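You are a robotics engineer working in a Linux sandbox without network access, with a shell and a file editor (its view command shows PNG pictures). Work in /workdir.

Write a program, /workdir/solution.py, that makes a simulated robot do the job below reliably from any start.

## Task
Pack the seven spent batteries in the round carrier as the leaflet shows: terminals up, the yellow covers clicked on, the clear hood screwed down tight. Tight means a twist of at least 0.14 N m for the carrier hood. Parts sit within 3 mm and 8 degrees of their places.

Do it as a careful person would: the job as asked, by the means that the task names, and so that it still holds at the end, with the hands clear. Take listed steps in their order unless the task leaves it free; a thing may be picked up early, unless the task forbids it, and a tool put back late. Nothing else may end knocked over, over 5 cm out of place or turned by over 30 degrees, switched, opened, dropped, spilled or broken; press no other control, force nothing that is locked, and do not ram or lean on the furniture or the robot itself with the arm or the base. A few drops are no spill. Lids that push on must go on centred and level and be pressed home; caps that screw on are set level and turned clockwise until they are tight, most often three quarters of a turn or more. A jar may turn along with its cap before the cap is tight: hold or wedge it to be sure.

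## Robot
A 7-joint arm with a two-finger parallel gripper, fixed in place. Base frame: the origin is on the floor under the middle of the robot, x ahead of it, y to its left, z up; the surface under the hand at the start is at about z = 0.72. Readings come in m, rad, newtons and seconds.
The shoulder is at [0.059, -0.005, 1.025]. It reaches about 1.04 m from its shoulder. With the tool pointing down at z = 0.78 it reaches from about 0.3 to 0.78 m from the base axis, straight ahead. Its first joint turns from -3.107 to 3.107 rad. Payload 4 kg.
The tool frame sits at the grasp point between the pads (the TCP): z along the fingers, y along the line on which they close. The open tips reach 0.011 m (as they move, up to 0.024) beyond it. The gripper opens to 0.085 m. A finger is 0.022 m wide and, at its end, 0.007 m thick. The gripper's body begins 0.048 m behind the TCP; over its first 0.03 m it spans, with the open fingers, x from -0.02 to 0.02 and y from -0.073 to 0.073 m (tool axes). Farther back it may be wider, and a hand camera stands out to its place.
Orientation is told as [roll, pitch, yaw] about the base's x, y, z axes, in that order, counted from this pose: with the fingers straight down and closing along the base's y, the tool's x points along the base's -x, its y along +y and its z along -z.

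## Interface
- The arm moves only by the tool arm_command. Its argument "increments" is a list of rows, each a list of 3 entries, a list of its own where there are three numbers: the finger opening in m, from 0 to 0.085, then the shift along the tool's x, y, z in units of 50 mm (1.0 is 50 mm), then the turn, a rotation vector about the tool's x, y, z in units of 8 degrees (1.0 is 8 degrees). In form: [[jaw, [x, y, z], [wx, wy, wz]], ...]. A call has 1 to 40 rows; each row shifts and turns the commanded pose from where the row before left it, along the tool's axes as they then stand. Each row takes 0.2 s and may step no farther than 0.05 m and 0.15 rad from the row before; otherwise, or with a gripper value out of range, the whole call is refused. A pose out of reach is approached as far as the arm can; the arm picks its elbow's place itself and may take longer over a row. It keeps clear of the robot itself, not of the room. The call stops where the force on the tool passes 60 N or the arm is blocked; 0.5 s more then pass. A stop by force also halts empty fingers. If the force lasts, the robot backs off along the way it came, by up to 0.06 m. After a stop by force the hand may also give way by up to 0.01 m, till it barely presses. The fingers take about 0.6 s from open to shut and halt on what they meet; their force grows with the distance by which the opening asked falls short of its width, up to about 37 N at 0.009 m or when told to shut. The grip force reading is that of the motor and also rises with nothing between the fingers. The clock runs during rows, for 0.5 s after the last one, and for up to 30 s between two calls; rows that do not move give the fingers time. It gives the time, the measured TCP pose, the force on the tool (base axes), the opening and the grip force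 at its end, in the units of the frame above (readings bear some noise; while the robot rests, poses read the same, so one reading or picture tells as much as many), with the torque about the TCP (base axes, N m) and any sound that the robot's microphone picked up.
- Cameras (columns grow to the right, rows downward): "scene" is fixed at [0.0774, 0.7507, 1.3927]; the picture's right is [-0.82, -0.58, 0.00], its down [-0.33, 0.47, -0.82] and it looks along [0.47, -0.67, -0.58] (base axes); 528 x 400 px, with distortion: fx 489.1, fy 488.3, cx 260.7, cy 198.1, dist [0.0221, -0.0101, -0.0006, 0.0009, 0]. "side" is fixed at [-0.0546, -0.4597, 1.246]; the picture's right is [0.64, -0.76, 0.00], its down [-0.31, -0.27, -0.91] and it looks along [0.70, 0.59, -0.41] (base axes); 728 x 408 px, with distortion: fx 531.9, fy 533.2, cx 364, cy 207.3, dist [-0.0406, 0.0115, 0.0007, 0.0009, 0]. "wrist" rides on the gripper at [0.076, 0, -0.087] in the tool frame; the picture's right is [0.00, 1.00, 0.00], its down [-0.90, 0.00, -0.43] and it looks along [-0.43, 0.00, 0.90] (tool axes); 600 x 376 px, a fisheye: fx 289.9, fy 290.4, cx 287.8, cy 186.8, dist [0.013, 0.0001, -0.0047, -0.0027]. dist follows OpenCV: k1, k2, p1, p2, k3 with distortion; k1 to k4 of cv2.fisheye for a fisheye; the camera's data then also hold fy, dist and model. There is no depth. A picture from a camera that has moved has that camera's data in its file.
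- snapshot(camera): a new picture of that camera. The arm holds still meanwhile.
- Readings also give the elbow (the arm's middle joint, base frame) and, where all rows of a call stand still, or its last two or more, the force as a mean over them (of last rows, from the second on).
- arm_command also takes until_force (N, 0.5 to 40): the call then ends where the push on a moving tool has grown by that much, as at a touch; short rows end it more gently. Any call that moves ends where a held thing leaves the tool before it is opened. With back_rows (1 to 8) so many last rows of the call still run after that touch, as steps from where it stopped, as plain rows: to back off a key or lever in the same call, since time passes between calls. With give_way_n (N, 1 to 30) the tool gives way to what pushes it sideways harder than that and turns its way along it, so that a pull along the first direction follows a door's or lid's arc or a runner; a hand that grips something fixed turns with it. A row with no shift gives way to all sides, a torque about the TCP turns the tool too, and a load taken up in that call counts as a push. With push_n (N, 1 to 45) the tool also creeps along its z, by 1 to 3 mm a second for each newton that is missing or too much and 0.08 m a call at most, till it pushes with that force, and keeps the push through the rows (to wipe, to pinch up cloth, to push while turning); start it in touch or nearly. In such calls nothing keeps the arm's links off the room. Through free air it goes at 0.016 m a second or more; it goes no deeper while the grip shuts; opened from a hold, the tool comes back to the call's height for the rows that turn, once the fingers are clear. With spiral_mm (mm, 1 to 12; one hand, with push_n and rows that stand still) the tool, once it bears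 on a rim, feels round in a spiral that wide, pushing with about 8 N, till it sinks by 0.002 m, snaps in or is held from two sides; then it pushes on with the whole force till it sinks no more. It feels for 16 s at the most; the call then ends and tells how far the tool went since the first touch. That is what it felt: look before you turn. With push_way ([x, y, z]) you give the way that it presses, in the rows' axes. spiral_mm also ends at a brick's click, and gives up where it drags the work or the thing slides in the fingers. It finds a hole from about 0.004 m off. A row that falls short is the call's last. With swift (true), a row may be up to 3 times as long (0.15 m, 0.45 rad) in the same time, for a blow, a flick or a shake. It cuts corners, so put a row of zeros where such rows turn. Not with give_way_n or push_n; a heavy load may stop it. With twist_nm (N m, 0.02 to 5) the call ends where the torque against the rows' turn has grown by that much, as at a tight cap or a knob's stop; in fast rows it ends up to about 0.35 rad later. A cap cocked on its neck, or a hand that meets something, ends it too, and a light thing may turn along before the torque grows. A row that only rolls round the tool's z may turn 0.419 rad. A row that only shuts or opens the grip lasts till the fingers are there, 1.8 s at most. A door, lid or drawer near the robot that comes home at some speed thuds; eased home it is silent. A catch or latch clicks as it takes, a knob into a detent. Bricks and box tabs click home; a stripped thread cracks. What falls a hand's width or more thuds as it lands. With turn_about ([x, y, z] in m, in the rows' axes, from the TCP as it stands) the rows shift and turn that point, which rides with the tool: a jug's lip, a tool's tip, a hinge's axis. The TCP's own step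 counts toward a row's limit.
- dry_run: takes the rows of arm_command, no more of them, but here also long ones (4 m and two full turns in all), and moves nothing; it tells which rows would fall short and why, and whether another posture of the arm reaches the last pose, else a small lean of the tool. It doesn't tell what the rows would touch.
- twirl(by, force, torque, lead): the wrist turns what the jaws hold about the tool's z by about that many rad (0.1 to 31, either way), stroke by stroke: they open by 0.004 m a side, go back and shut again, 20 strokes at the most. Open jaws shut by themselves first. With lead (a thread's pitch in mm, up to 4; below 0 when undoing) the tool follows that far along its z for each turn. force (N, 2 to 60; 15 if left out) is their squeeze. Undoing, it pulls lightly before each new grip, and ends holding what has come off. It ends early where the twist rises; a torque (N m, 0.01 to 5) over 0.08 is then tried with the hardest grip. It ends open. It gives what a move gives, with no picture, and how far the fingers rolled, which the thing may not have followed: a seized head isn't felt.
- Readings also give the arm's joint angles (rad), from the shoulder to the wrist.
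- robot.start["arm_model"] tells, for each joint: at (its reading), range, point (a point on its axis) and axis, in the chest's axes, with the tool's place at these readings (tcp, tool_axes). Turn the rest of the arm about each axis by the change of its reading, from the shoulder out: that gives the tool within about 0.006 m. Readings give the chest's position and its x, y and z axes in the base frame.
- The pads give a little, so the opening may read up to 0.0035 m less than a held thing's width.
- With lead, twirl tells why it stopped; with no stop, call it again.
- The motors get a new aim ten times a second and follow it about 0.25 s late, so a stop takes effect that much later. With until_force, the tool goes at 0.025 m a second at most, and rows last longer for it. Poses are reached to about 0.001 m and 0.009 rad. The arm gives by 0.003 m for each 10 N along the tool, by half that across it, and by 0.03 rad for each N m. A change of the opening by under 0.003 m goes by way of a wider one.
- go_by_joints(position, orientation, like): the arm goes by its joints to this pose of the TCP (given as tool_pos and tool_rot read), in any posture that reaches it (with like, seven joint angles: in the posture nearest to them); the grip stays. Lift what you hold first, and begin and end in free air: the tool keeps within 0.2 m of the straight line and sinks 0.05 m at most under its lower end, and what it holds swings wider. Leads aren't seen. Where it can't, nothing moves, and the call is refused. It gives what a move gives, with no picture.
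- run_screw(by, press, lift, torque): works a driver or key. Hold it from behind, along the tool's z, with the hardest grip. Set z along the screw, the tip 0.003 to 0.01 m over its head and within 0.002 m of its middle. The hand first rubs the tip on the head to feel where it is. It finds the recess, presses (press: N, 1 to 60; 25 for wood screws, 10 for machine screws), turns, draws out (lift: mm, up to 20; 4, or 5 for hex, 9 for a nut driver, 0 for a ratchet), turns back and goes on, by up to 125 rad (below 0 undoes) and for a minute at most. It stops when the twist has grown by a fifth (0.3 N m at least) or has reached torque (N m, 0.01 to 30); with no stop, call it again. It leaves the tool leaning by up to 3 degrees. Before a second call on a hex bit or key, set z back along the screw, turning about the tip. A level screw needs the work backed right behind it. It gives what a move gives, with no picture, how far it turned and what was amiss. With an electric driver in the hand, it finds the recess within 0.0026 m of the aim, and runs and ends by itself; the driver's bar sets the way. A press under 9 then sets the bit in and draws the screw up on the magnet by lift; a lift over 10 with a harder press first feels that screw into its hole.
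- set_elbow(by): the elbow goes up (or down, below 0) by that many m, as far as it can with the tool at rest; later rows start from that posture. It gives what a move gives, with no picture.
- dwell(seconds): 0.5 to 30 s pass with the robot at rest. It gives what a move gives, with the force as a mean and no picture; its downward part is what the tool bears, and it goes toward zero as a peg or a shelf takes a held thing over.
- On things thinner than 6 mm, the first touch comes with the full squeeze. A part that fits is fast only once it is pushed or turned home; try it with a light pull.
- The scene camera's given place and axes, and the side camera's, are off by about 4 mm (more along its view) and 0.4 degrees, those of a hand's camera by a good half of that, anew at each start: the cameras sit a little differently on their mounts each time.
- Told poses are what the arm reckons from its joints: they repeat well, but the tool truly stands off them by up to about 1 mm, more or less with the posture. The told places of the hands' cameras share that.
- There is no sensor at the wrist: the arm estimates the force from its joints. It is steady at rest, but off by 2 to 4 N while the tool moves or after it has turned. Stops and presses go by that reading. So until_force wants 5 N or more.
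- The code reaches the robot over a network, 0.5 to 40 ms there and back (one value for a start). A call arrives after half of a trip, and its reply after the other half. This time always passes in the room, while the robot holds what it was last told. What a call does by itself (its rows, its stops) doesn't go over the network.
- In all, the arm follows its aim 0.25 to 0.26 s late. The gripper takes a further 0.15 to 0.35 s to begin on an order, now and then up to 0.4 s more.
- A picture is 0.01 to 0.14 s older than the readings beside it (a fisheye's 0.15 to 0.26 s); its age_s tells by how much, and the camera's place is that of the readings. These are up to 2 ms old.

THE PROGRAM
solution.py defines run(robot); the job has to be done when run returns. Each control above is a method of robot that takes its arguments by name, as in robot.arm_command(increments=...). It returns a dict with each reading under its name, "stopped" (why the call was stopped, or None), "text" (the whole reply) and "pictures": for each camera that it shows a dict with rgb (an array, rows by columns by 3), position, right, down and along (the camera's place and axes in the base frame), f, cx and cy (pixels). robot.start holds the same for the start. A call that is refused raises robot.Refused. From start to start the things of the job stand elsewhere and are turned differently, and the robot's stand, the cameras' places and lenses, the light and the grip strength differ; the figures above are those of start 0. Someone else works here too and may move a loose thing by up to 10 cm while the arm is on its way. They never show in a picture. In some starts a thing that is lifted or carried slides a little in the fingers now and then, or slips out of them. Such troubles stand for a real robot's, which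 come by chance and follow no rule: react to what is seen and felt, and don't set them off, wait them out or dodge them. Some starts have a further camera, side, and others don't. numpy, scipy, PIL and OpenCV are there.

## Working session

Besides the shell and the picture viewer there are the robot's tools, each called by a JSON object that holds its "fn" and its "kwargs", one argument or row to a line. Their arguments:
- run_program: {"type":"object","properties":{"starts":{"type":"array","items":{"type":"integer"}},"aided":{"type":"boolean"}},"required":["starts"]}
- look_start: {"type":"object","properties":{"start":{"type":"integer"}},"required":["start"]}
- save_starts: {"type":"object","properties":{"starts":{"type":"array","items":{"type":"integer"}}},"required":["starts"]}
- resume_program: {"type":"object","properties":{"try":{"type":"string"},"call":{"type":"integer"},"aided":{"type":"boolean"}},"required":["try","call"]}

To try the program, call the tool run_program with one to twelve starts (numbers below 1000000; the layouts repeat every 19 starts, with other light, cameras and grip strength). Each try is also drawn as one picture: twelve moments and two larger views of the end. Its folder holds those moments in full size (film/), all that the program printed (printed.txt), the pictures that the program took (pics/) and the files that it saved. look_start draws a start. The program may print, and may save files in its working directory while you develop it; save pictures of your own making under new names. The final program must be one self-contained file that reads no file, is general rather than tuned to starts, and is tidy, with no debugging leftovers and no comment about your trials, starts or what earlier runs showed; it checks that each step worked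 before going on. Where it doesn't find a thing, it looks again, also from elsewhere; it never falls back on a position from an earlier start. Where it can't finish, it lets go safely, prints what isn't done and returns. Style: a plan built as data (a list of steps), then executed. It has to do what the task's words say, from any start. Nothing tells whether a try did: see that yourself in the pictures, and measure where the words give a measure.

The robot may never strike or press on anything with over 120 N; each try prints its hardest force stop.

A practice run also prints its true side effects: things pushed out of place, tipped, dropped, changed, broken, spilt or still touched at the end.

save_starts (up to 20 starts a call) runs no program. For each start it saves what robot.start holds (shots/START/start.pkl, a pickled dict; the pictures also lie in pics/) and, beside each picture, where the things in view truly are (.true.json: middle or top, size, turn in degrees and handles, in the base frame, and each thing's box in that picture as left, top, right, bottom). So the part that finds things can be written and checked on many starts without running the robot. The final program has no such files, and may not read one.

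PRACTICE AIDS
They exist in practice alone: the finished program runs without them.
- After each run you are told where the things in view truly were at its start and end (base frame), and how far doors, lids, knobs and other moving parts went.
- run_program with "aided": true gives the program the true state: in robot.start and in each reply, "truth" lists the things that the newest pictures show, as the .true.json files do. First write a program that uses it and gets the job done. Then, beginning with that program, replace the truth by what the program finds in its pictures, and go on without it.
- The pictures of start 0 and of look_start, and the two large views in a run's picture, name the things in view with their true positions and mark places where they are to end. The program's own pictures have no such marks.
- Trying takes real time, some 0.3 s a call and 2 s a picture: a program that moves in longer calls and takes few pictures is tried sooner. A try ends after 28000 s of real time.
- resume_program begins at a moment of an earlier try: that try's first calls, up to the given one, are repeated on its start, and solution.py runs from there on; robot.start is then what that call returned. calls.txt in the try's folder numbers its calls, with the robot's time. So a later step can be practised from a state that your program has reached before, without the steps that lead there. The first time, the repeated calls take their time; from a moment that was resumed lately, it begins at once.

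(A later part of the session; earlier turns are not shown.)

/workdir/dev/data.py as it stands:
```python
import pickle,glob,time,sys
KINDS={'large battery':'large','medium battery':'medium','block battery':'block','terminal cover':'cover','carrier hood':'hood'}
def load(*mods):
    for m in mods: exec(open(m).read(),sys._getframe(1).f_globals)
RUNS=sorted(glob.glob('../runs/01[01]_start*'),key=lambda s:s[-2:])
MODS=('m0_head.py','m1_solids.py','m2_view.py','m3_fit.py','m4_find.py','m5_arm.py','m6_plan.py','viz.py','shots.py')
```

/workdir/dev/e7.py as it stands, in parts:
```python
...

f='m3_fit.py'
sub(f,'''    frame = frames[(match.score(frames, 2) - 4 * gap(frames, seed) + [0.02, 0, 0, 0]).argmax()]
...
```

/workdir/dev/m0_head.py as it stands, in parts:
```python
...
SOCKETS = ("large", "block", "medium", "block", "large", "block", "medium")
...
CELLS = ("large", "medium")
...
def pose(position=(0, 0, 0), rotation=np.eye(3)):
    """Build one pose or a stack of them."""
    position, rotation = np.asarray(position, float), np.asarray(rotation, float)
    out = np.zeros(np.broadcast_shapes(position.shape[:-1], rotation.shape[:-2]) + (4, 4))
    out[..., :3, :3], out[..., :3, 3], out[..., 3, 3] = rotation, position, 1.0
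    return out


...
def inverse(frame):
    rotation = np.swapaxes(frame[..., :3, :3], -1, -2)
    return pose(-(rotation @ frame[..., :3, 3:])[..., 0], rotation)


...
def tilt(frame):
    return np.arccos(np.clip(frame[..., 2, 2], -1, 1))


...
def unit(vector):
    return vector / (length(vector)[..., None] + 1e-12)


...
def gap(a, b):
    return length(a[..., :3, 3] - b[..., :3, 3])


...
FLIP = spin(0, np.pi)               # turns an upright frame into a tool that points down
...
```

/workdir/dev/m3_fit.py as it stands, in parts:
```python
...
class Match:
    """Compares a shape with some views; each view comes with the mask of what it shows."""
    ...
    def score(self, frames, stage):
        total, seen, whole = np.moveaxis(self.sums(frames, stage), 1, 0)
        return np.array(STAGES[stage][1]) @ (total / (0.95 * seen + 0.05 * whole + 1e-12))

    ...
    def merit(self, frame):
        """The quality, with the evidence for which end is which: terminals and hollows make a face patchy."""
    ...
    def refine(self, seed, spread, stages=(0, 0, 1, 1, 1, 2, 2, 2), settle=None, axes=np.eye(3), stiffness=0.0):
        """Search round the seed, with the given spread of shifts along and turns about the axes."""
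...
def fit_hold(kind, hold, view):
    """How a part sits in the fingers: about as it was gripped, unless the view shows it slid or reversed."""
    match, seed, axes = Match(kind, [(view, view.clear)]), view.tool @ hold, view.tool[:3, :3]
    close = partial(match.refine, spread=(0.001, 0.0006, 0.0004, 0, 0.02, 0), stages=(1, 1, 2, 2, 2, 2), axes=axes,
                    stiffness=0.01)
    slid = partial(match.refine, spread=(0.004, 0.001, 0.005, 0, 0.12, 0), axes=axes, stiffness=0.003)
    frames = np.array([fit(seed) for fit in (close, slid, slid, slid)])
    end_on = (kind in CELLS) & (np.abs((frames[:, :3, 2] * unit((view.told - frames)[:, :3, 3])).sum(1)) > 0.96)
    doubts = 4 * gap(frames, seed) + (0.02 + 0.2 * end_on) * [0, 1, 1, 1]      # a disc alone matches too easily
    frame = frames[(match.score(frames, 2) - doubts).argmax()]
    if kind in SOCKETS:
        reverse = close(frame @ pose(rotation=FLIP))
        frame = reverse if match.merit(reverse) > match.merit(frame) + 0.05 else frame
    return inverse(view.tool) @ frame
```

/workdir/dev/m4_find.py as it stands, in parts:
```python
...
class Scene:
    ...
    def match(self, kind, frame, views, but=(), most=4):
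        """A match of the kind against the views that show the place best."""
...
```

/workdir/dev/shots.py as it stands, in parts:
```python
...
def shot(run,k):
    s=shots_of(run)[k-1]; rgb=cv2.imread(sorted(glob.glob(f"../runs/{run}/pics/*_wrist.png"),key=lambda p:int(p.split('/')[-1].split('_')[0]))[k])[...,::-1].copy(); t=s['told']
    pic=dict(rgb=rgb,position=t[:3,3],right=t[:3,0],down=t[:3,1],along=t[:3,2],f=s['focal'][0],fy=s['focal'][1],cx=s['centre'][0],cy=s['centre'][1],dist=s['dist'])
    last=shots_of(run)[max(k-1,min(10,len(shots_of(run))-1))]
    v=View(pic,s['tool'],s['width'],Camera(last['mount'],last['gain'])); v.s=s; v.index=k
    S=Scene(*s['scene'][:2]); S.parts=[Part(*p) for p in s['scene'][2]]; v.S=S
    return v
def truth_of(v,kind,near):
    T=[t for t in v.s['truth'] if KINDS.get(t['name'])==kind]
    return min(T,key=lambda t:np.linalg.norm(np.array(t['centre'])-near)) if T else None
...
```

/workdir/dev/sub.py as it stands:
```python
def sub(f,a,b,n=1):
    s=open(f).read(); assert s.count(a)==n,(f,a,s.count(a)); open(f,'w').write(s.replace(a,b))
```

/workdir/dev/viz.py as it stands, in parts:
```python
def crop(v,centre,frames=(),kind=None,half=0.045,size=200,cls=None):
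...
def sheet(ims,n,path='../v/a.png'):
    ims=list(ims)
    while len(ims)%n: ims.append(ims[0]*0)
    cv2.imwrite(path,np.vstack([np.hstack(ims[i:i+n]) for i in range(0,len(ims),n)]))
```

```bash
cd /workdir/dev; cat m7_job.py
```

```text
# ---------------------------------------------------------------- the job

# Looks at the bench: the place, from the carrier along the board's axes; the side on which the
# camera stands, from straight away from the robot; the view's slant and its distance.
LOOKS_BEFORE = ((0, 0.17, 140, 25, 0.33), (0, -0.12, 140, 30, 0.30), (0.04, -0.33, 135, 30, 0.28))
LOOKS_AT_CARRIER = ((0, 0, 100, 35, 0.22), (0, 0, 20, 12, 0.22), (0, 0, -70, 30, 0.22), (0, 0, -140, 14, 0.22))
LOOKS_AFTER = ((0, -0.12, -140, 30, 0.30), (0.06, -0.30, -125, 35, 0.28))
LOOKS_NEARBY = ((0, 0, 125, 35, 0.27), (0, 0, 30, 18, 0.27), (0, 0, -110, 35, 0.27))
LOOKS_AFAR = ((0.05, 0.36, 120, 20, 0.33), (0.12, 0.3, 150, 35, 0.3), (0, 0.3, -120, 20, 0.33),
              (0.12, -0.3, -150, 35, 0.3), (0.03, -0.45, -90, 20, 0.33), (0.05, -0.42, 130, 25, 0.33))
ENTRY = {"large": 0.018, "medium": 0.018, "block": 0.018, "cover": 0.012, "hood": 0.012}    # depth of the fit
PUSH = {"large": 15, "medium": 15, "block": 15, "cover": 18, "hood": 8}                     # newtons
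STAND_OFF = 0.075                   # the hand's distance from a grasp for the last look
KNOB_OPENING, KNOB_SQUEEZE = KNOB_FLATS + 0.018, KNOB_FLATS - 0.0065     # a grip too light to strip the thread
STROKE = 1.5 * np.pi
ATTEMPTS = 8

Step = namedtuple("Step", "name action done")


class Job:
    """The actions from which the plan is made; each checks its result and raises Trouble if it is bad."""

    def __init__(self, robot):
        self.arm = Arm(robot)
        self.first_view = View(robot.start["pictures"]["wrist"], self.arm.tool, self.arm.width, self.arm.camera)
        self.scene = self.held = self.grasp = None
        self.lost = []              # places at which parts went missing
        self.screwed = 0.0          # the angle by which the hood has been turned
        self.knob_height = None     # before it was turned
        self.carrier_lost = self.carrier_refound = False
        self.surveyed = self.tight = self.clear = False

    # ------------------------------------------------------------ moving

    def hand(self):
        points = [hand_points(round(max(self.arm.jaw, self.arm.width), 3))]
        if self.held:
            points += [solid.surface(0.008) for solid in part_solids(self.held.kind, self.grasp.hold)]
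        return np.vstack(points)

    def solids(self):
        return self.scene.floors() + self.scene.obstacles(self.held) if self.scene else []

    def unseen(self):
        """The space in which things may stand that have not been found."""
        if self.scene is None:
            return [box((0.2, 2), (-2, 2), (0, BENCH_Z + 0.2))]
        return [box((BENCH_FRONT, LEAFLET_BACK), WORK_AREA_Y, (0, 0.1), frame=self.scene.board)]

    def check(self, goal=None):
        """Make sure that the held part is still there, and that the hand has arrived."""
        arm, part = self.arm, self.held
        if part:
            before, part.frame = part.frame, arm.tool @ self.grasp.hold
            if arm.width < min(SIZE[part.kind][1], self.grasp.width) - 0.006:
                self.held = None
                if gap(before, part.frame) > 0.12:
                    self.lost.append((before + part.frame)[:3, 3] / 2)
                self.lose(part)
                raise Trouble(f"the {part.kind} slipped out of the fingers")
        if goal is not None and gap(arm.tool, goal) > 0.005:
            raise Trouble(f"the hand did not get to its goal ({arm.stopped or 'out of reach'})")

    def go(self, goal, wary=False):
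        wary = wary or (self.scene.missing() and gap(self.arm.tool, goal) > 0.06)
        if not self.arm.travel(goal, self.solids(), self.unseen() if wary else [], self.hand()):
            self.back_away()
            raise Trouble("there is no clear way for the hand")
        self.check(goal)

    def back_away(self):
        """Move the hand some way in the direction in which it has the most room."""
        tool = self.arm.tool
        ways = unit(grid((-1, 0, 1), (-1, 0, 1), (0.3, 1, 3)) - tool[:3, 2])
        paths = shifted(tool, ways[:, None] * np.linspace(0.01, 0.07, 7)[:, None])
        room = clearance(self.hand(), paths, self.solids(), 0.01).sum(1) + 0.002 * ways[:, 2]
        self.arm.move(self.arm.kinematics.drawn_in(paths[room.argmax(), -1:])[0], step=0.005, rest=1, until_force=8)
        self.check()

    def rise(self, height):
        self.arm.move(self.arm.kinematics.drawn_in(shifted(self.arm.tool, height * UP)[None])[0], step=0.02, rest=1)
        self.check()

    # ------------------------------------------------------------ looking

    def look_at(self, target, side, slant, distance):
        """A view of the target from about the given side, or None if the arm cannot get one."""
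        arm = self.arm
        changes = grid(np.radians([0, -15, 15, -30, 30, -50, 50]), np.radians([0, -10, 10, 20]), [0, 0.03, 0.06, 0.1])
        outwards = target - arm.kinematics.shoulder
        tools = view_poses(target, changes + [np.arctan2(outwards[1], outwards[0]) + side, slant, distance])
        costs = 0.5 * arm.kinematics.best(tools, arm.joints)[1] + np.abs(changes) @ [1.5, 2, 10]
        for index in np.argsort(costs)[:np.isfinite(costs).sum()]:
            if clearance(self.hand(), tools[index], self.solids() + self.unseen()) > 0.02:
                self.go(tools[index], wary=True)
                return arm.look()
        return None

    def look_round(self, centre, looks, sense):
        if not self.held:
            self.arm.jaw = OPEN
        frame = pose(np.append(centre[:2], self.scene.board[2, 3] + 0.02), self.scene.board[:3, :3])
        views = [self.look_at(apply(frame, [(x, y, 0)])[0], sense * np.radians(side), np.radians(slant), distance)
                 for x, y, side, slant, distance in looks]
        return [view for view in views if view]

    def sense(self):
        """The side to begin a round of looks on, so that the wrist has to turn one way only."""
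        return np.copysign(1, self.arm.joints[6])

    def find_board(self):
        """Find the carrier, from the first picture or from elsewhere, and the board round it."""
        others = (self.look_at(np.array([0.6, y, BENCH_Z]), 2.3 * self.sense(), 0.5, 0.42) for y in (0.1, 0.35, -0.2))
        for view in filter(None, itertools.chain([self.first_view], others)):
            carrier, quality = spot_carrier(view)
            if quality > GOOD_MATCH["carrier"]:
                self.scene = Scene(carrier, spot_board(view, carrier))
                return
        raise Trouble("the carrier is not to be seen")

    def survey(self):
        """Calibrate the hand camera on the carrier and find all the parts."""
        if self.scene is None:
            self.find_board()
        scene, sense = self.scene, self.sense()
        before, close, after = (self.look_round(scene.carrier[:3, 3], looks, sense)
                                for looks in (LOOKS_BEFORE, LOOKS_AT_CARRIER, LOOKS_AFTER))
        if len(close) < 3 or not scene.find_carrier(close):
            self.find_carrier()
            raise Trouble("the carrier has moved")
        carrier, miss = calibrate(close, scene.carrier)
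        if miss > 0.7:
            self.arm.camera.mount = np.eye(4)
            raise Trouble("the views of the carrier do not agree")
        views = before + close + after
        scene.settle_board(carrier, views)
        scene.find_parts(views)
        self.surveyed = True
        if scene.missing():
            self.search()

    def find_carrier(self):
        for looks in LOOKS_NEARBY, LOOKS_BEFORE:
            if self.scene.find_carrier(self.look_round(self.scene.carrier[:3, 3], looks, self.sense())):
                self.carrier_lost, self.carrier_refound = False, True
                return
        raise Trouble("the carrier is not to be seen")

    def lose(self, part):
        self.scene.parts.remove(part)
        self.scene.doubted.append(part.frame)
        self.lost.append(part.frame[:3, 3])

    def review(self, view):
        """Notice what has been moved; True if nothing has."""
        gone = self.scene.gone(view)
        for part in gone:
            self.lose(part)
        if self.scene.carrier_in(view) and not self.scene.track_carrier(view):
            self.find_carrier()
            return False
        return not gone

    def search(self):
        """Look for the missing parts where they were lost, and then all over the bench."""
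        scene, views = self.scene, []
        rounds = [(place, LOOKS_NEARBY, 0.0) for place in self.lost[:2]] + [
            (scene.carrier[:3, 3], LOOKS_BEFORE + LOOKS_AFTER, 0.0),
            (scene.board[:3, 3], LOOKS_AFAR, 0.0),
            (scene.carrier[:3, 3], LOOKS_AT_CARRIER, 0.08)]
        self.lost = []
        for centre, looks, leniency in rounds:
            if not scene.missing():
                break
            fresh = self.look_round(centre, looks, self.sense())
            for view in fresh:
                self.review(view)
            views += fresh
            scene.find_parts(views, centre, leniency)
        self.lost = []

    # ------------------------------------------------------------ picking up and putting down

    def choose(self, kind):
        """The loose part of a kind that lies in the way on the carrier, or else is easiest to grip."""
        if self.lost or not self.scene.loose(kind):
            self.search()
        choices = [(part, choose_grasp(self.scene, part, self.arm)) for part in self.scene.loose(kind)]
        if not choices:
            raise Trouble(f"no loose {kind} is to be seen")
        part, grasp = min(choices, key=lambda choice: choice[1].cost - 20 * self.scene.on_carrier(choice[0].frame))
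        if grasp.tool is None:
            self.lose(part)
            raise Trouble(f"the hand cannot get at the {kind}")
        return part, grasp

    def pick(self, kind):
        """Take a last look at a loose part of the kind, grip it and lift it."""
        arm, scene = self.arm, self.scene
        part, grasp = self.choose(kind)
        arm.jaw = grasp.opening
        self.go(arm.kinematics.drawn_in(backed_off(grasp.tool, STAND_OFF)[None])[0])
        view = arm.look()
        if not scene.sharpen(part, view):
            self.lose(part)
            raise Trouble(f"the {kind} is no longer where it was seen")
        if not self.review(view):
            raise Trouble("something has been moved")
        grasp = choose_grasp(scene, part, arm)
        if grasp.tool is None:
            raise Trouble(f"the hand cannot get at the {kind}")
        arm.jaw = grasp.opening
        self.go(backed_off(grasp.tool, LEAD_IN))
        for _ in range(2):
            if gap(arm.tool, grasp.tool) > 0.002:
                arm.move(grasp.tool, step=0.005, rest=1, until_force=7)
        if gap(arm.tool, grasp.tool) < 0.004:
            arm.grip(SHUT)
        if arm.jaw > SHUT or not grasp.width - 0.003 < arm.width < grasp.span + 0.003:
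            arm.grip(grasp.opening)
            arm.move(backed_off(grasp.tool, LEAD_IN))
            self.lose(part)
            raise Trouble(f"the fingers did not close on the {kind}")
        if arm.width > grasp.width + 0.002:
            grasp = grasp._replace(width=arm.width, detours=max(grasp.detours, 1))
        stood_off = (inverse(grasp.tool) @ arm.tool)[:3, 3] * [1, 0, 1]
        self.held, self.grasp, part.sights = part, grasp._replace(hold=shifted(grasp.hold, -stood_off)), []
        self.rise(0.03)

    def offer(self, target, height):
        """Bring the held part over a target and look at it; gives the view, and whether it sits as it did."""
        hold = self.grasp.hold
        self.go(self.arm.kinematics.drawn_in(shifted(target @ inverse(hold), height * UP)[None])[0])
        view = self.arm.look()
        self.grasp = self.grasp._replace(hold=fit_hold(self.held.kind, hold, view))
        self.check()
        return view, hold[:3, 2] @ self.grasp.hold[:3, 2] > np.cos(0.2)

    def lower(self, goal, entry):
        """Line the tool up over the goal and go down till the part touches."""
        arm = self.arm
        arm.move(shifted(goal, (self.held.frame - goal @ self.grasp.hold)[2, 3] * UP))
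        for _ in range(2):
            self.check()
            arm.move(shifted(goal, (entry + 0.005) * UP), step=0.005, rest=1, until_force=7)
        self.check()
        arm.move(shifted(goal, -0.008 * UP), step=0.003, until_force=6)
        self.check()

    def let_go(self, distance):
        part, arm = self.held, self.arm
        part.frame, self.held = arm.tool @ self.grasp.hold, None
        arm.grip(arm.width + RELEASE)
        arm.move(backed_off(arm.tool, distance), step=0.015, rest=2)
        return part

    def put_down(self):
        """Put the held part on a free place, as nearly upright as the hand allows."""
        for _ in range(3):
            rest = choose_rest(self.scene, self.held, self.grasp, self.arm)
            if rest is None:
                raise Trouble(f"there is no place to put the {self.held.kind} down")
            if self.offer(rest, LEAD_IN)[1]:
                break
        goal = rest @ inverse(self.grasp.hold)
        self.lower(goal, 0.003)
        if (self.arm.tool - goal)[2, 3] > 0.004:
            self.arm.move(shifted(goal, -0.004 * UP), step=0.002, until_force=7)
            self.check()
        part = self.let_go(LEAD_IN)
        part.frame = self.scene.rested(part.kind, part.frame)

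    def fetch(self, kind):
        """Get a part of the kind into the fingers so that it can be packed."""
        for _ in range(5):
            if not self.held:
                self.pick(kind)
            if not self.grasp.detours:
                return
            self.put_down()
        raise Trouble(f"the {kind} cannot be gripped from above")

    # ------------------------------------------------------------ packing

    def press(self, force, **options):
        self.arm.follow([], 5, push_n=force, **options)
        self.check()

    def put_in(self, kind, socket):
        """Lower the held part into its seat; False if it stays on the rim."""
        arm, scene = self.arm, self.scene
        way = choose_way_round(scene, self.held, self.grasp, arm, scene.seat(kind, socket))
        if way is None:
            raise Trouble(f"the hand cannot get the {kind} to its seat")
        view, _ = self.offer(scene.seat(kind, socket) @ way, HOVER[kind])
        if not scene.track_carrier(view) and not self.carrier_refound:
            self.carrier_lost = True
            if kind == "hood":
                raise Trouble("the carrier is not under the hood")
            self.find_carrier()
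            return False
        goal = shifted(scene.seat(kind, socket) @ way @ inverse(self.grasp.hold), THREAD_TRAVEL * (kind == "hood") * UP)
        if clearance(hand_points(self.grasp.width), goal, scene.obstacles(self.held) + scene.floors()) < 0.001:
            raise Trouble(f"the {kind} does not sit well in the fingers")
        snaps = arm.snaps

        def home():
            return arm.snaps > snaps if kind == "cover" else (arm.tool - goal)[2, 3] < 0.4 * ENTRY[kind]

        self.lower(goal, ENTRY[kind])
        if not home() and (arm.tool - goal)[2, 3] < ENTRY[kind] + 0.012:
            self.press(PUSH[kind], spiral_mm=4)
        if home():
            self.press(PUSH[kind])
            return True
        self.rise(ENTRY[kind])
        return False

    def pack(self, kind, socket=None):
        """Put a battery into its socket, a cover onto its battery or the hood onto its thread."""
        if self.carrier_lost:
            self.find_carrier()
        self.fetch(kind)
        home = any(self.put_in(kind, socket) for _ in range(3))
        self.carrier_refound = False
        if not home:
            self.lost.append(self.held.frame[:3, 3])
            for other in set(self.scene.loose(kind)) - {self.held}:     # one of them may truly lie in the way
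                self.scene.parts.remove(other)
            raise Trouble(f"the {kind} does not go into its seat")
        part = self.let_go(0.05)
        further = (self.look_at(part.frame[:3, 3], side * self.sense(), 0.5, 0.2) for side in (1.5, -1.5))
        for view in filter(None, itertools.chain([self.arm.look()], further)):
            self.scene.track_carrier(view)
            if self.scene.take_seat(part, socket, view):
                return
        self.lose(part)
        raise Trouble(f"the {kind} does not sit in its place")

    # ------------------------------------------------------------ the hood

    def knob_grasp(self, hood):
        """The level grasp on the knob's flats from which the wrist can turn a whole stroke."""
        outwards = hood.frame[:3, 3] - self.arm.kinematics.shoulder
        wanted = np.arctan2(outwards[1], outwards[0]) + STROKE / 2
        nearest = wanted + wrap(8 * (heading(hood.frame) - wanted) + np.pi) / 8
        return pose(hood.frame[:3, 3] + (tip_reach(KNOB_FLATS) - 0.004) * UP, pointing_down(nearest))

    def grip_knob(self, hood):
        """Turn the open hand back, see where the knob is and grip it gently."""
        arm, tool = self.arm, self.knob_grasp(hood)
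        arm.jaw = KNOB_OPENING
        if gap(arm.tool, tool) > 0.006:
            self.go(backed_off(tool, LEAD_IN))
            arm.move(tool, step=0.005, rest=2, until_force=7)
        else:
            outwards = tool[:3, 3] - arm.kinematics.shoulder
            now, then = wrap(heading(np.array([arm.tool, tool])) - np.arctan2(outwards[1], outwards[0]))
            arm.roll(now - then, 0.4)
            arm.move(tool, rest=2)
        self.check(tool)
        if not self.scene.track_knob(hood, arm.look()):
            self.lose(hood)
            raise Trouble("the hood's knob is not where it was")
        arm.move(self.knob_grasp(hood), rest=1)
        arm.grip(KNOB_SQUEEZE)
        if abs(arm.width - KNOB_FLATS) > 0.004:
            raise Trouble("the fingers did not close on the knob")

    def screw_hood(self):
        """Turn the hood clockwise, stroke by stroke, pressing the carrier down so that it does not turn along.

        It is tight when the twist that the wrist reads drops by well over the asked amount as the fingers let go.
        """
        arm, hood = self.arm, self.scene.packed("hood")
        turns = 2 * np.pi * THREAD_TRAVEL / THREAD_PITCH
        while self.screwed < 1.6 * turns:
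            self.grip_knob(hood)
            if not self.screwed:
                self.knob_height = hood.frame[2, 3]
            quick = np.clip(0.92 * turns - self.screwed, 0, STROKE)
            angle = arm.roll(quick, 0.4, push_n=6, twist_nm=0.5) if quick > 0.2 else 0.0
            if quick < STROKE:
                angle += arm.roll(STROKE - angle, 0.08, push_n=10, twist_nm=0.3)
            angle += arm.roll(0.06, 0.015, push_n=12)
            self.screwed += angle
            hood.frame = shifted(turned(hood.frame, -angle), -angle / (2 * np.pi) * THREAD_PITCH * UP)
            twist = arm.torque[2]
            arm.grip(KNOB_OPENING)
            self.tight = twist - arm.torque[2] > 2 * TIGHT
            if self.tight:
                return
        self.screwed, hood.place = 0.0, None
        raise Trouble("the hood's thread does not take")

    def withdraw(self):
        """Lift the hand clear and see that the hood is down."""
        hood = self.scene.packed("hood")
        self.arm.move(backed_off(self.arm.tool, 0.03), step=0.015, rest=2)
        seen = self.scene.track_knob(hood, self.arm.look())
        if not seen or self.knob_height - hood.frame[2, 3] < 0.6 * THREAD_TRAVEL:
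            self.tight = False
            raise Trouble("the hood is not down")
        self.rise(0.06)
        self.clear = True

    # ------------------------------------------------------------ working through the plan

    def recover(self):
        """After a failed attempt: empty the fingers and let whatever has dropped come to rest."""
        try:
            if self.held:
                self.put_down()
        except Trouble as trouble:
            print(f"Could not put the part down: {trouble}.")
        self.arm.wait(2.0)

    def give_up(self):
        """Set down what is still held, where it is, and lift the hand."""
        arm = self.arm
        if self.held:
            arm.move(pose(np.append(arm.tool[:2, 3], BENCH_Z), arm.tool[:3, :3]), step=0.01, until_force=6)
            self.let_go(LEAD_IN)
        elif arm.jaw < arm.width:
            arm.grip(arm.width + RELEASE)
        arm.move(arm.kinematics.drawn_in(arm.tool[None], BENCH_Z + 0.22)[0])

    def execute(self, plan):
        """Always work on the first step that is not done, until all are or one has failed too often."""
        attempts = dict.fromkeys(plan, ATTEMPTS)
        while undone := [step for step in plan if not step.done()]:
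            step = undone[0]
            if not attempts[step]:
                self.give_up()
                print("Not done: " + "; ".join(step.name for step in undone) + ".")
                return
            attempts[step] -= 1
            try:
                step.action()
            except Trouble as trouble:
                print(f"Could not {step.name} this time: {trouble}.")
                self.recover()
        print("The carrier is packed and its hood is tight.")


def make_plan(job):
    """The leaflet's steps, in its order."""
    def packing(name, kind, socket=None):
        return Step(name, partial(job.pack, kind, socket), lambda: job.surveyed and job.scene.packed(kind, socket))

    def sockets(kind):
        return [socket for socket, fits in enumerate(SOCKETS) if fits == kind]

    return [
        Step("find the carrier and the parts", job.survey, lambda: job.surveyed),
        *[packing(f"put a {kind} battery into socket {socket + 1}", kind, socket)
          for kind in ("large", "medium", "block") for socket in sockets(kind)],
        *[packing(f"click a cover onto the battery in socket {socket + 1}", "cover", socket)
          for socket in sockets("block")],
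        packing("set the hood on", "hood"),
        Step("screw the hood tight", job.screw_hood, lambda: job.tight),
        Step("take the hand away", job.withdraw, lambda: job.clear),
    ]


def run(robot):
    job = Job(robot)
    job.execute(make_plan(job))
```

```bash
cd /workdir/dev; cat t35.py dbg.py stress.py shots.py viz.py brief.sh
```

```text
from data import *
load(*MODS)
n=0;bad=[]
for run in runs('014','015','016')[int(sys.argv[1])::2]:
    for k,s in enumerate(shots_of(run),1):
        if s['held'] and s['by']=='offer':
            kind,hold=s['held']; v=shot(run,k); cen=lambda f:f[:3,3]-.041*(kind=='hood')*f[:3,2]
            t=truth_of(v,kind,cen(v.tool@hold))
            if t is None or np.linalg.norm(t['centre']-cen(v.tool@hold))>.04: continue
            f=v.tool@fit_hold(kind,hold,v); e=np.linalg.norm(t['centre']-cen(f))*1000; n+=1
            if e>3.5 or abs(np.degrees(tilt(f))-t['tilt'])>7: print(run,k,kind,round(e,1),round(np.degrees(tilt(f))),t['tilt'],'was',round(np.linalg.norm(t['centre']-cen(v.tool@hold))*1000),round(np.degrees(tilt(v.tool@hold))))
print(n)


# ================================================================ DEV ONLY
import pickle, time, traceback, resource
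_KINDS={'large battery':'large','medium battery':'medium','block battery':'block','terminal cover':'cover','carrier hood':'hood','battery carrier':'carrier'}
_G=dict(truth=None,shots=[],t=0,log=open('log.txt','w'),job=None)
def _p(*a): print(f"[{_G['t']:.0f}#{_G.get('n',0)}]",*a,file=_G['log'],flush=True)
def _mm(v): return '('+' '.join(f'{x*1000:.1f}' for x in v)+')'
def _err(kind,f):
    T=[t for t in _G['truth'] or [] if _KINDS.get(t['name'])==kind and 'size' in t]
    if not T: return ''
    c=f[:3,3]+{'hood':-0.041,'carrier':0.05}.get(kind,0)*f[:3,2]
    t=min(T,key=lambda t:np.linalg.norm(c-t['centre'])); per={'hood':45}.get(kind,180)
    dy=(np.degrees(heading(f))-t['yaw']-90*(kind=='carrier')+per/2)%per-per/2
    return f"err{_mm(c-t['centre'])} tilt {np.degrees(tilt(f)):.0f}/{t['tilt']}"+(f" dyaw {dy:.0f}" if kind not in CELLS else '')
class _Rob:
    def __init__(s,r): s.r=r; s.start=r.start; s.Refused=r.Refused; _G['truth']=r.start.get('truth')
    def __getattr__(s,name):
        def f(**k):
            try: o=getattr(s.r,name)(**k)
            except s.Refused as e: _p('REFUSED',name,str(e)[:60],_G['job'].arm.joints.round(2),np.round(k.get('like',0),2)); raise
            _G['n']=_G.get('n',0)+1; _G['t']=o.get('t',_G['t'])
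            if name=='snapshot': _G['truth']=o.get('truth')
            else:
                g={a:b for a,b in k.items() if a in('push_n','twist_nm','spiral_mm')}
                heard=[l for l in o['text'].split('\n') if l.startswith(('heard','the tool went'))]
                if g or heard or o['stopped']:
                    _p('    ',name[:4],g or '',f"z={o['tool_pos'][2]} F={o['wrist_force']} Tz={o['wrist_torque'][2]} w={o['grip_width']} ff={o['finger_force']}",*heard,(o['stopped'] or '')[:48])
            return o
        return f
def _wrap(cls,name,after=None,before=None):
    old=getattr(cls,name) if cls else globals()[name]
    def new(*a,**k):
        b=before(*a,**k) if before else None
        r=old(*a,**k)
        if after: after(r,b,*a,**k)
        return r
    setattr(cls,name,new) if cls else globals().__setitem__(name,new)
def _shot(v,b,arm):
    j=_G['job']; S=j.scene; v.index=len(_G['shots'])+1
    _G['shots'].append(dict(told=v.told,tool=v.tool,width=arm.width,focal=v.focal,centre=v.centre,dist=v.distortion,mount=arm.camera.mount,gain=arm.camera.gain,truth=_G['truth'],n=_G['n'],
        by=traceback.extract_stack()[-3].name,held=(j.held.kind,j.grasp.hold) if j.held else None,
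        scene=(S.carrier,S.board,[(p.kind,p.frame,p.quality,[],p.place) for p in S.parts]) if S else None))
_wrap(Arm,'look',_shot)
_wrap(None,'calibrate',lambda r,b,vs,c:_p('calib',round(r[1],2),_err('carrier',r[0]),_mm(vs[0].camera.mount[:3,3])))
_wrap(Scene,'find_parts',lambda r,b,S,vs,*a,**k:[_p('find',len(vs),'views; missing',S.missing())]+[_p('   ',p.kind,p.frame[:3,3].round(3),f'q={p.quality:.2f} tilt {np.degrees(tilt(p.frame)):.0f}',_err(p.kind,p.frame)) for p in S.parts if p not in b],lambda S,vs,*a,**k:list(S.parts))
_wrap(Scene,'sharpen',lambda r,b,S,p,v:_p(f' sharpen pic{v.index}',p.kind,r,p.frame[:3,3].round(3),'moved',_mm((p.frame-b)[:3,3]),f"q={Match(p.kind,[(v,v.clear)]).quality(p.frame):.2f} tilt {np.degrees(tilt(p.frame)):.0f}",_err(p.kind,p.frame)),lambda S,p,v:p.frame)
_wrap(Scene,'gone',lambda r,b,S,v:r and _p(f' gone pic{v.index}',[(p.kind,p.frame[:3,3].round(3)) for p in r]))
_wrap(Scene,'track_carrier',lambda r,b,S,v:_p(f'  carrier pic{v.index}',r,'moved',_mm((S.carrier-b)[:3,3]),f"q={S.carrier_match([v]).quality(S.carrier):.2f} shown={S.carrier_match([v]).shown(S.carrier):.2f}",_err('carrier',S.carrier)),lambda S,v:S.carrier)
_wrap(Scene,'find_carrier',lambda r,b,S,vs:_p('find_carrier',r,S.carrier[:3,3].round(3),round(np.degrees(heading(S.carrier))),round(S.carrier_match(vs).quality(S.carrier),2)))
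_wrap(Scene,'track_knob',lambda r,b,S,h,v:_p(f'  knob pic{v.index}',r,'moved',_mm((h.frame-b)[:3,3]),round(np.degrees(wrap(heading(h.frame)-heading(b)))),'off seat',_mm((h.frame-S.seat('hood'))[:3,3]),f"q={Match('hood',[(v,v.clear)]).quality(h.frame):.2f}",_err('hood',h.frame)),lambda S,h,v:h.frame)
_wrap(Scene,'take_seat',lambda r,b,S,p,s,v:_p(f'  seated pic{v.index}',r,f"q={(S.match(p.kind,p.frame,[v],[p]) or Match(p.kind,[(v,v.clear)])).quality(p.frame):.2f}",_err(p.kind,p.frame)))
_wrap(None,'fit_hold',lambda r,b,k,h,v:_p(f'  hold pic{v.index}',_mm((r-h)[:3,3]),f"pitch {np.degrees(turn_vector(r[:3,:3]@h[:3,:3].T)[1]):.1f} q={Match(k,[(v,v.clear)]).quality(v.tool@r):.2f}",_err(k,v.tool@r)))
_wrap(Job,'pick',lambda r,b,j,k:_p(f" picked d{j.grasp.detours:.0f} cost {j.grasp.cost:.1f} w={j.arm.width} tooltilt {np.degrees(np.arccos(min(1,-j.grasp.tool[2,2]))):.0f}"))
_wrap(Job,'lower',lambda r,b,j,g,e:_p(f"  lowered short={(j.arm.tool-g)[2,3]*1000:.1f} lateral",_mm((j.arm.tool-g)[:2,3])))
_wrap(Job,'pack',None,lambda j,k,s=None:_p('PACK',k,s))
_wrap(Job,'put_down',None,lambda j:_p(' put_down'))
_wrap(Job,'search',None,lambda j:_p('SEARCH',j.scene.missing(),np.round(j.lost,3).tolist()))
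_wrap(Arm,'grip',lambda r,b,a,o:o==KNOB_OPENING and _G['job'].screwed and _p('  torque',round(b-a.torque[2],2),'turns',round(_G['job'].screwed/6.283,2)),lambda a,o:a.torque[2])
_ti=Trouble.__init__
Trouble.__init__=lambda s,m:(_p('TROUBLE',m),_ti(s,m))[1]
def run(robot):
    job=_G['job']=Job(_Rob(robot)); job.first_view.index=0
    try: job.execute(make_plan(job))
    finally:
        pickle.dump(_G['shots'],open('shots.pkl','wb')); _p('cpu',round(time.process_time()),'MB',resource.getrusage(0).ru_maxrss//1024)

# practice only: let go of parts over the carrier, to exercise the recovery
ATTEMPTS=5
_R=np.random.default_rng(); _G['drops']=0
_offer=Job.offer
def _dropping(s,target,height):
    v=_offer(s,target,height)
    k=s.held.kind
    if height==HOVER[k] and _G.get('last')!=len([p for p in s.scene.parts if p.place]) and _R.random()<{'hood':.6,'cover':.4,'block':.25}.get(k,.2):
        _G['last']=len([p for p in s.scene.parts if p.place])
        a=_R.uniform(0,6.28); r=_R.choice([0,.006,.012,.02,.035]); lift=.03*(r>.01)*(k!='hood')
        s.arm.move(shifted(s.arm.tool,np.array([0,0,lift])),shifted(s.arm.tool,np.array([r*np.cos(a),r*np.sin(a),lift])),rest=1)
        _p('DROP',k,r); s.arm.grip(s.arm.width+.012); s.arm.wait(.6); s.rise_=s.arm.move(shifted(s.arm.tool,.02*UP)); s.arm.grip(SHUT); s.check()
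    return v
Job.offer=_dropping
import json
_S={}
def shots_of(run):
    if run not in _S: _S[run]=pickle.load(open(f'../runs/{run}/shots.pkl','rb'))
    return _S[run]
def shot(run,k):
    s=shots_of(run)[k-1]; rgb=cv2.imread(sorted(glob.glob(f"../runs/{run}/pics/*_wrist.png"),key=lambda p:int(p.split('/')[-1].split('_')[0]))[k])[...,::-1].copy(); t=s['told']
    pic=dict(rgb=rgb,position=t[:3,3],right=t[:3,0],down=t[:3,1],along=t[:3,2],f=s['focal'][0],fy=s['focal'][1],cx=s['centre'][0],cy=s['centre'][1],dist=s['dist'])
    last=shots_of(run)[max(k-1,min(10,len(shots_of(run))-1))]
    v=View(pic,s['tool'],s['width'],Camera(last['mount'],last['gain'])); v.s=s; v.index=k
    S=Scene(*s['scene'][:2]); S.parts=[Part(*p) for p in s['scene'][2]]; v.S=S
    return v
def truth_of(v,kind,near):
    T=[t for t in v.s['truth'] if KINDS.get(t['name'])==kind]
    return min(T,key=lambda t:np.linalg.norm(np.array(t['centre'])-near)) if T else None
def whole(v): return np.clip(v.rgb*v.camera.gain*1.1,0,255).astype(np.uint8)[::-1,::-1,::-1].copy()
def runs(*nums): return [d.split('/')[-2] for n in nums for d in sorted(glob.glob(f'../runs/{n}_start*/shots.pkl'))]
def crop(v,centre,frames=(),kind=None,half=0.045,size=200,cls=None):
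    u=v.project(np.array(centre)); h=int(half*290/np.linalg.norm(v.told[:3,3]-centre)*1.1)+2
    def cut(im): return cv2.resize(cv2.getRectSubPix(im,(2*h+1,2*h+1),(float(u[0]),float(u[1]))),(size,size),interpolation=cv2.INTER_CUBIC)
    im=cut(np.clip(v.rgb*v.camera.gain*1.15,0,255).astype(np.uint8))[...,::-1].copy(); k=size/(2*h+1)
    for f,c in zip(frames,[(0,0,255),(255,255,0),(255,0,255)]):
        s=SHAPES[kind]; eye=(inverse(f)@v.frame)[:3,3]; fa=((eye-s.points[:,None])*s.normals).sum(-1)>0
        for p in v.project(apply(f,s.points[np.where(fa.all(1),s.creases,fa.any(1))>0])):
            q=((p-u)*k+size/2-0.5).round().astype(int); cv2.circle(im,(int(q[0]),int(q[1])),1,c,-1) if size>260 else cv2.line(im,(int(q[0]),int(q[1])),(int(q[0])+1,int(q[1])),c)
    if cls is not None: im=np.vstack([cv2.cvtColor(cut(v.maps(0)[1].reshape(8,*v.rgb.shape[:2])[cls]),cv2.COLOR_GRAY2BGR),im])
    return im[::-1,::-1].copy()
def sheet(ims,n,path='../v/a.png'):
    ims=list(ims)
    while len(ims)%n: ims.append(ims[0]*0)
    cv2.imwrite(path,np.vstack([np.hstack(ims[i:i+n]) for i in range(0,len(ims),n)]))
#!/bin/bash
# brief.sh RUN : the notable lines of each start's log
for d in /workdir/runs/$1_start*; do echo "== ${d##*/} $(tail -1 $d/log.txt)"; grep -v "carrier pic.* True" $d/log.txt | grep "TROUBLE\|gone\|False\|SEARCH\|find_carrier False\|missing {'\|heard: [^s]\|torque \(-\|[0-9]\)\|lowered short=\([4-9]\|[0-9][0-9]\)\|Error" | cut -c1-${2:-130}; done
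```

```bash
cd /workdir/dev; export OMP_NUM_THREADS=1 OPENBLAS_NUM_THREADS=1; grep -n "pic3[5-9]\|pic4[0-2]" ../runs/016_start68/log.txt | cut -c1-170; cat > t36.py <<'E'
from data import *
load(*MODS)
run='016_start68';k=39
v=shot(run,k); kind,hold=v.s['held']; print(kind,hold.round(3))
t=truth_of(v,kind,(v.tool@hold)[:3,3]); print(t['centre'],t['tilt'],(v.tool@hold)[:3,3])
m=Match(kind,[(v,v.clear)])
ims=[]
for i in range(4):
    f=v.tool@fit_hold(kind,hold,v)
    r=m.refine(f@pose(rotation=FLIP),(0.001, 0.0006, 0.0004, 0, 0.02, 0), stages=(1, 1, 2, 2, 2, 2), axes=v.tool[:3,:3],stiffness=0.01)
    r2=m.refine(f@pose(rotation=FLIP),(0.004, 0.001, 0.005, 0, 0.12, 0), axes=v.tool[:3,:3],stiffness=0.003)
    print([ (round(m.merit(x),3),round(float(m.score(x[None],2)[0]),3),((x[:3,3]-t['centre'])*1000).round(1),round(np.degrees(tilt(x)))) for x in (f,r,r2)])
ims=[crop(v,f[:3,3],[],kind,size=400),crop(v,f[:3,3],[f,r2],kind,size=400)]
sheet(ims,2)
E
python3 t36.py
```

```text
88:[342#170]   hold pic35 (-1.5 0.2 2.4) pitch 0.5 q=0.66 err(1.7 -0.6 -2.0) tilt 90/90
91:[352#178]  sharpen pic36 medium True [ 0.603 -0.138  0.742] moved (7.7 -7.6 -0.1) q=0.62 tilt 90 err(10.7 -6.1 -0.1) tilt 90/90
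94:[380#187]   hold pic37 (-1.3 -0.4 -0.2) pitch -3.6 q=0.54 err(0.0 0.6 10.7) tilt 4/175
98:[392#196]  sharpen pic38 medium True [ 0.572 -0.114  0.754] moved (-2.6 -4.4 -0.1) q=0.57 tilt 0 err(-2.7 -3.4 0.2) tilt 0/180
100:[401#202]   hold pic39 (3.9 0.6 0.8) pitch 154.8 q=0.79 err(0.3 -0.4 -0.6) tilt 178/179
101:[401#202]   carrier pic39 True moved (0.0 0.1 -0.0) q=0.80 shown=0.57 err(0.1 -0.2 -0.1) tilt 0/0 dyaw -0
104:[404#204]   hold pic40 (0.2 -0.5 0.0) pitch -0.0 q=0.79 err(0.2 0.3 0.1) tilt 180/178
108:[426#215]  sharpen pic41 medium True [0.575 0.272 0.752] moved (-0.7 2.1 -0.0) q=0.71 tilt 180 err(-1.1 1.1 -1.8) tilt 180/180
111:[441#223]   hold pic42 (-0.3 -0.2 -2.0) pitch -2.6 q=0.75 err(0.8 0.1 -1.1) tilt 93/90
medium [[ 0.5    0.866  0.     0.   ]
 [ 0.866 -0.5    0.    -0.   ]
 [ 0.    -0.    -1.     0.026]
 [ 0.     0.     0.     1.   ]]
[0.57, 0.089, 0.838] 179 [0.57027104 0.08469187 0.83822611]
[(0.797, 0.578, array([-0.4, -0.3, -0.5]), 179), (0.538, 0.421, array([ 0.1, -1.6, -0.5]), 0), (0.625, 0.465, array([ 0.1, -3.7,  5.5]), 1)]
[(0.781, 0.566, array([ 0. , -0.4, -1.1]), 180), (0.536, 0.42, array([ 0.1, -1.7, -0.7]), 0), (0.73, 0.463, array([  1.4, -14.3, -14.8]), 7)]
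[(0.795, 0.581, array([-0.3,  0.3,  0.7]), 178), (0.574, 0.423, array([-0.1, -0.3,  1. ]), 2), (0.732, 0.443, array([  1.3, -13.6, -13.5]), 7)]
[(0.802, 0.587, array([-0.3, -0.2, -0.2]), 179), (0.532, 0.401, array([ 0.1, -1.3, -0.2]), 1), (0.731, 0.463, array([  1.3, -14.3, -14.6]), 6)]
```

View /workdir/v/a.png

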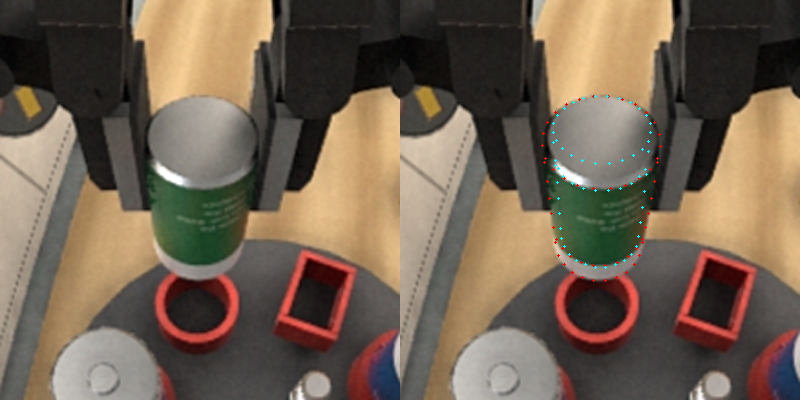

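```bash
cd /workdir/dev; export OMP_NUM_THREADS=1 OPENBLAS_NUM_THREADS=1; cat > e8.py <<'E'
from sub import sub
sub('m3_fit.py','''    frames = np.array([fit(seed) for fit in (close, slid, slid, slid)])
    end_on = (kind in CELLS) & (np.abs((frames[:, :3, 2] * unit((view.told - frames)[:, :3, 3])).sum(1)) > 0.96)
    doubts = 4 * gap(frames, seed) + (0.02 + 0.2 * end_on) * [0, 1, 1, 1]      # a disc alone matches too easily
    frame = frames[(match.score(frames, 2) - doubts).argmax()]
    if kind in SOCKETS:
        reverse = close(frame @ pose(rotation=FLIP))
        frame = reverse if match.merit(reverse) > match.merit(frame) + 0.05 else frame
    return inverse(view.tool) @ frame
''','''
    def best_near(start):
        frames = np.array([fit(start) for fit in (close, slid, slid, slid)])
        end_on = (kind in CELLS) & (np.abs((frames[:, :3, 2] * unit((view.told - frames)[:, :3, 3])).sum(1)) > 0.96)
        doubts = 4 * gap(frames, seed) + (0.02 + 0.2 * end_on) * [0, 1, 1, 1]      # a disc alone matches too easily
        best = (match.score(frames, 2) - doubts).argmax()
        return frames[best], match.merit(frames[best]) - doubts[best]

    frame, merit = best_near(seed)
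    if kind in SOCKETS:
        reverse, rival = best_near(seed @ pose(rotation=FLIP))
        frame = reverse if rival > merit + 0.05 else frame
    return inverse(view.tool) @ frame
''')
E
python3 e8.py; (python3 t35.py 0 > o0 2>&1 & python3 t35.py 1 > o1 2>&1; wait); cat o0 o1
```

```text
014_start44 48 block 17.2 154 0 was 1 0
015_start73 34 medium 3.9 14 15 was 3 0
016_start1 50 block 4.5 1 17 was 6 0
016_start68 16 large 12.6 90 64 was 9 90
174
014_start45 16 large 7.7 13 18 was 4 0
015_start69 31 block 15.7 19 0 was 1 0
016_start0 21 large 4.6 4 1 was 4 0
152
```

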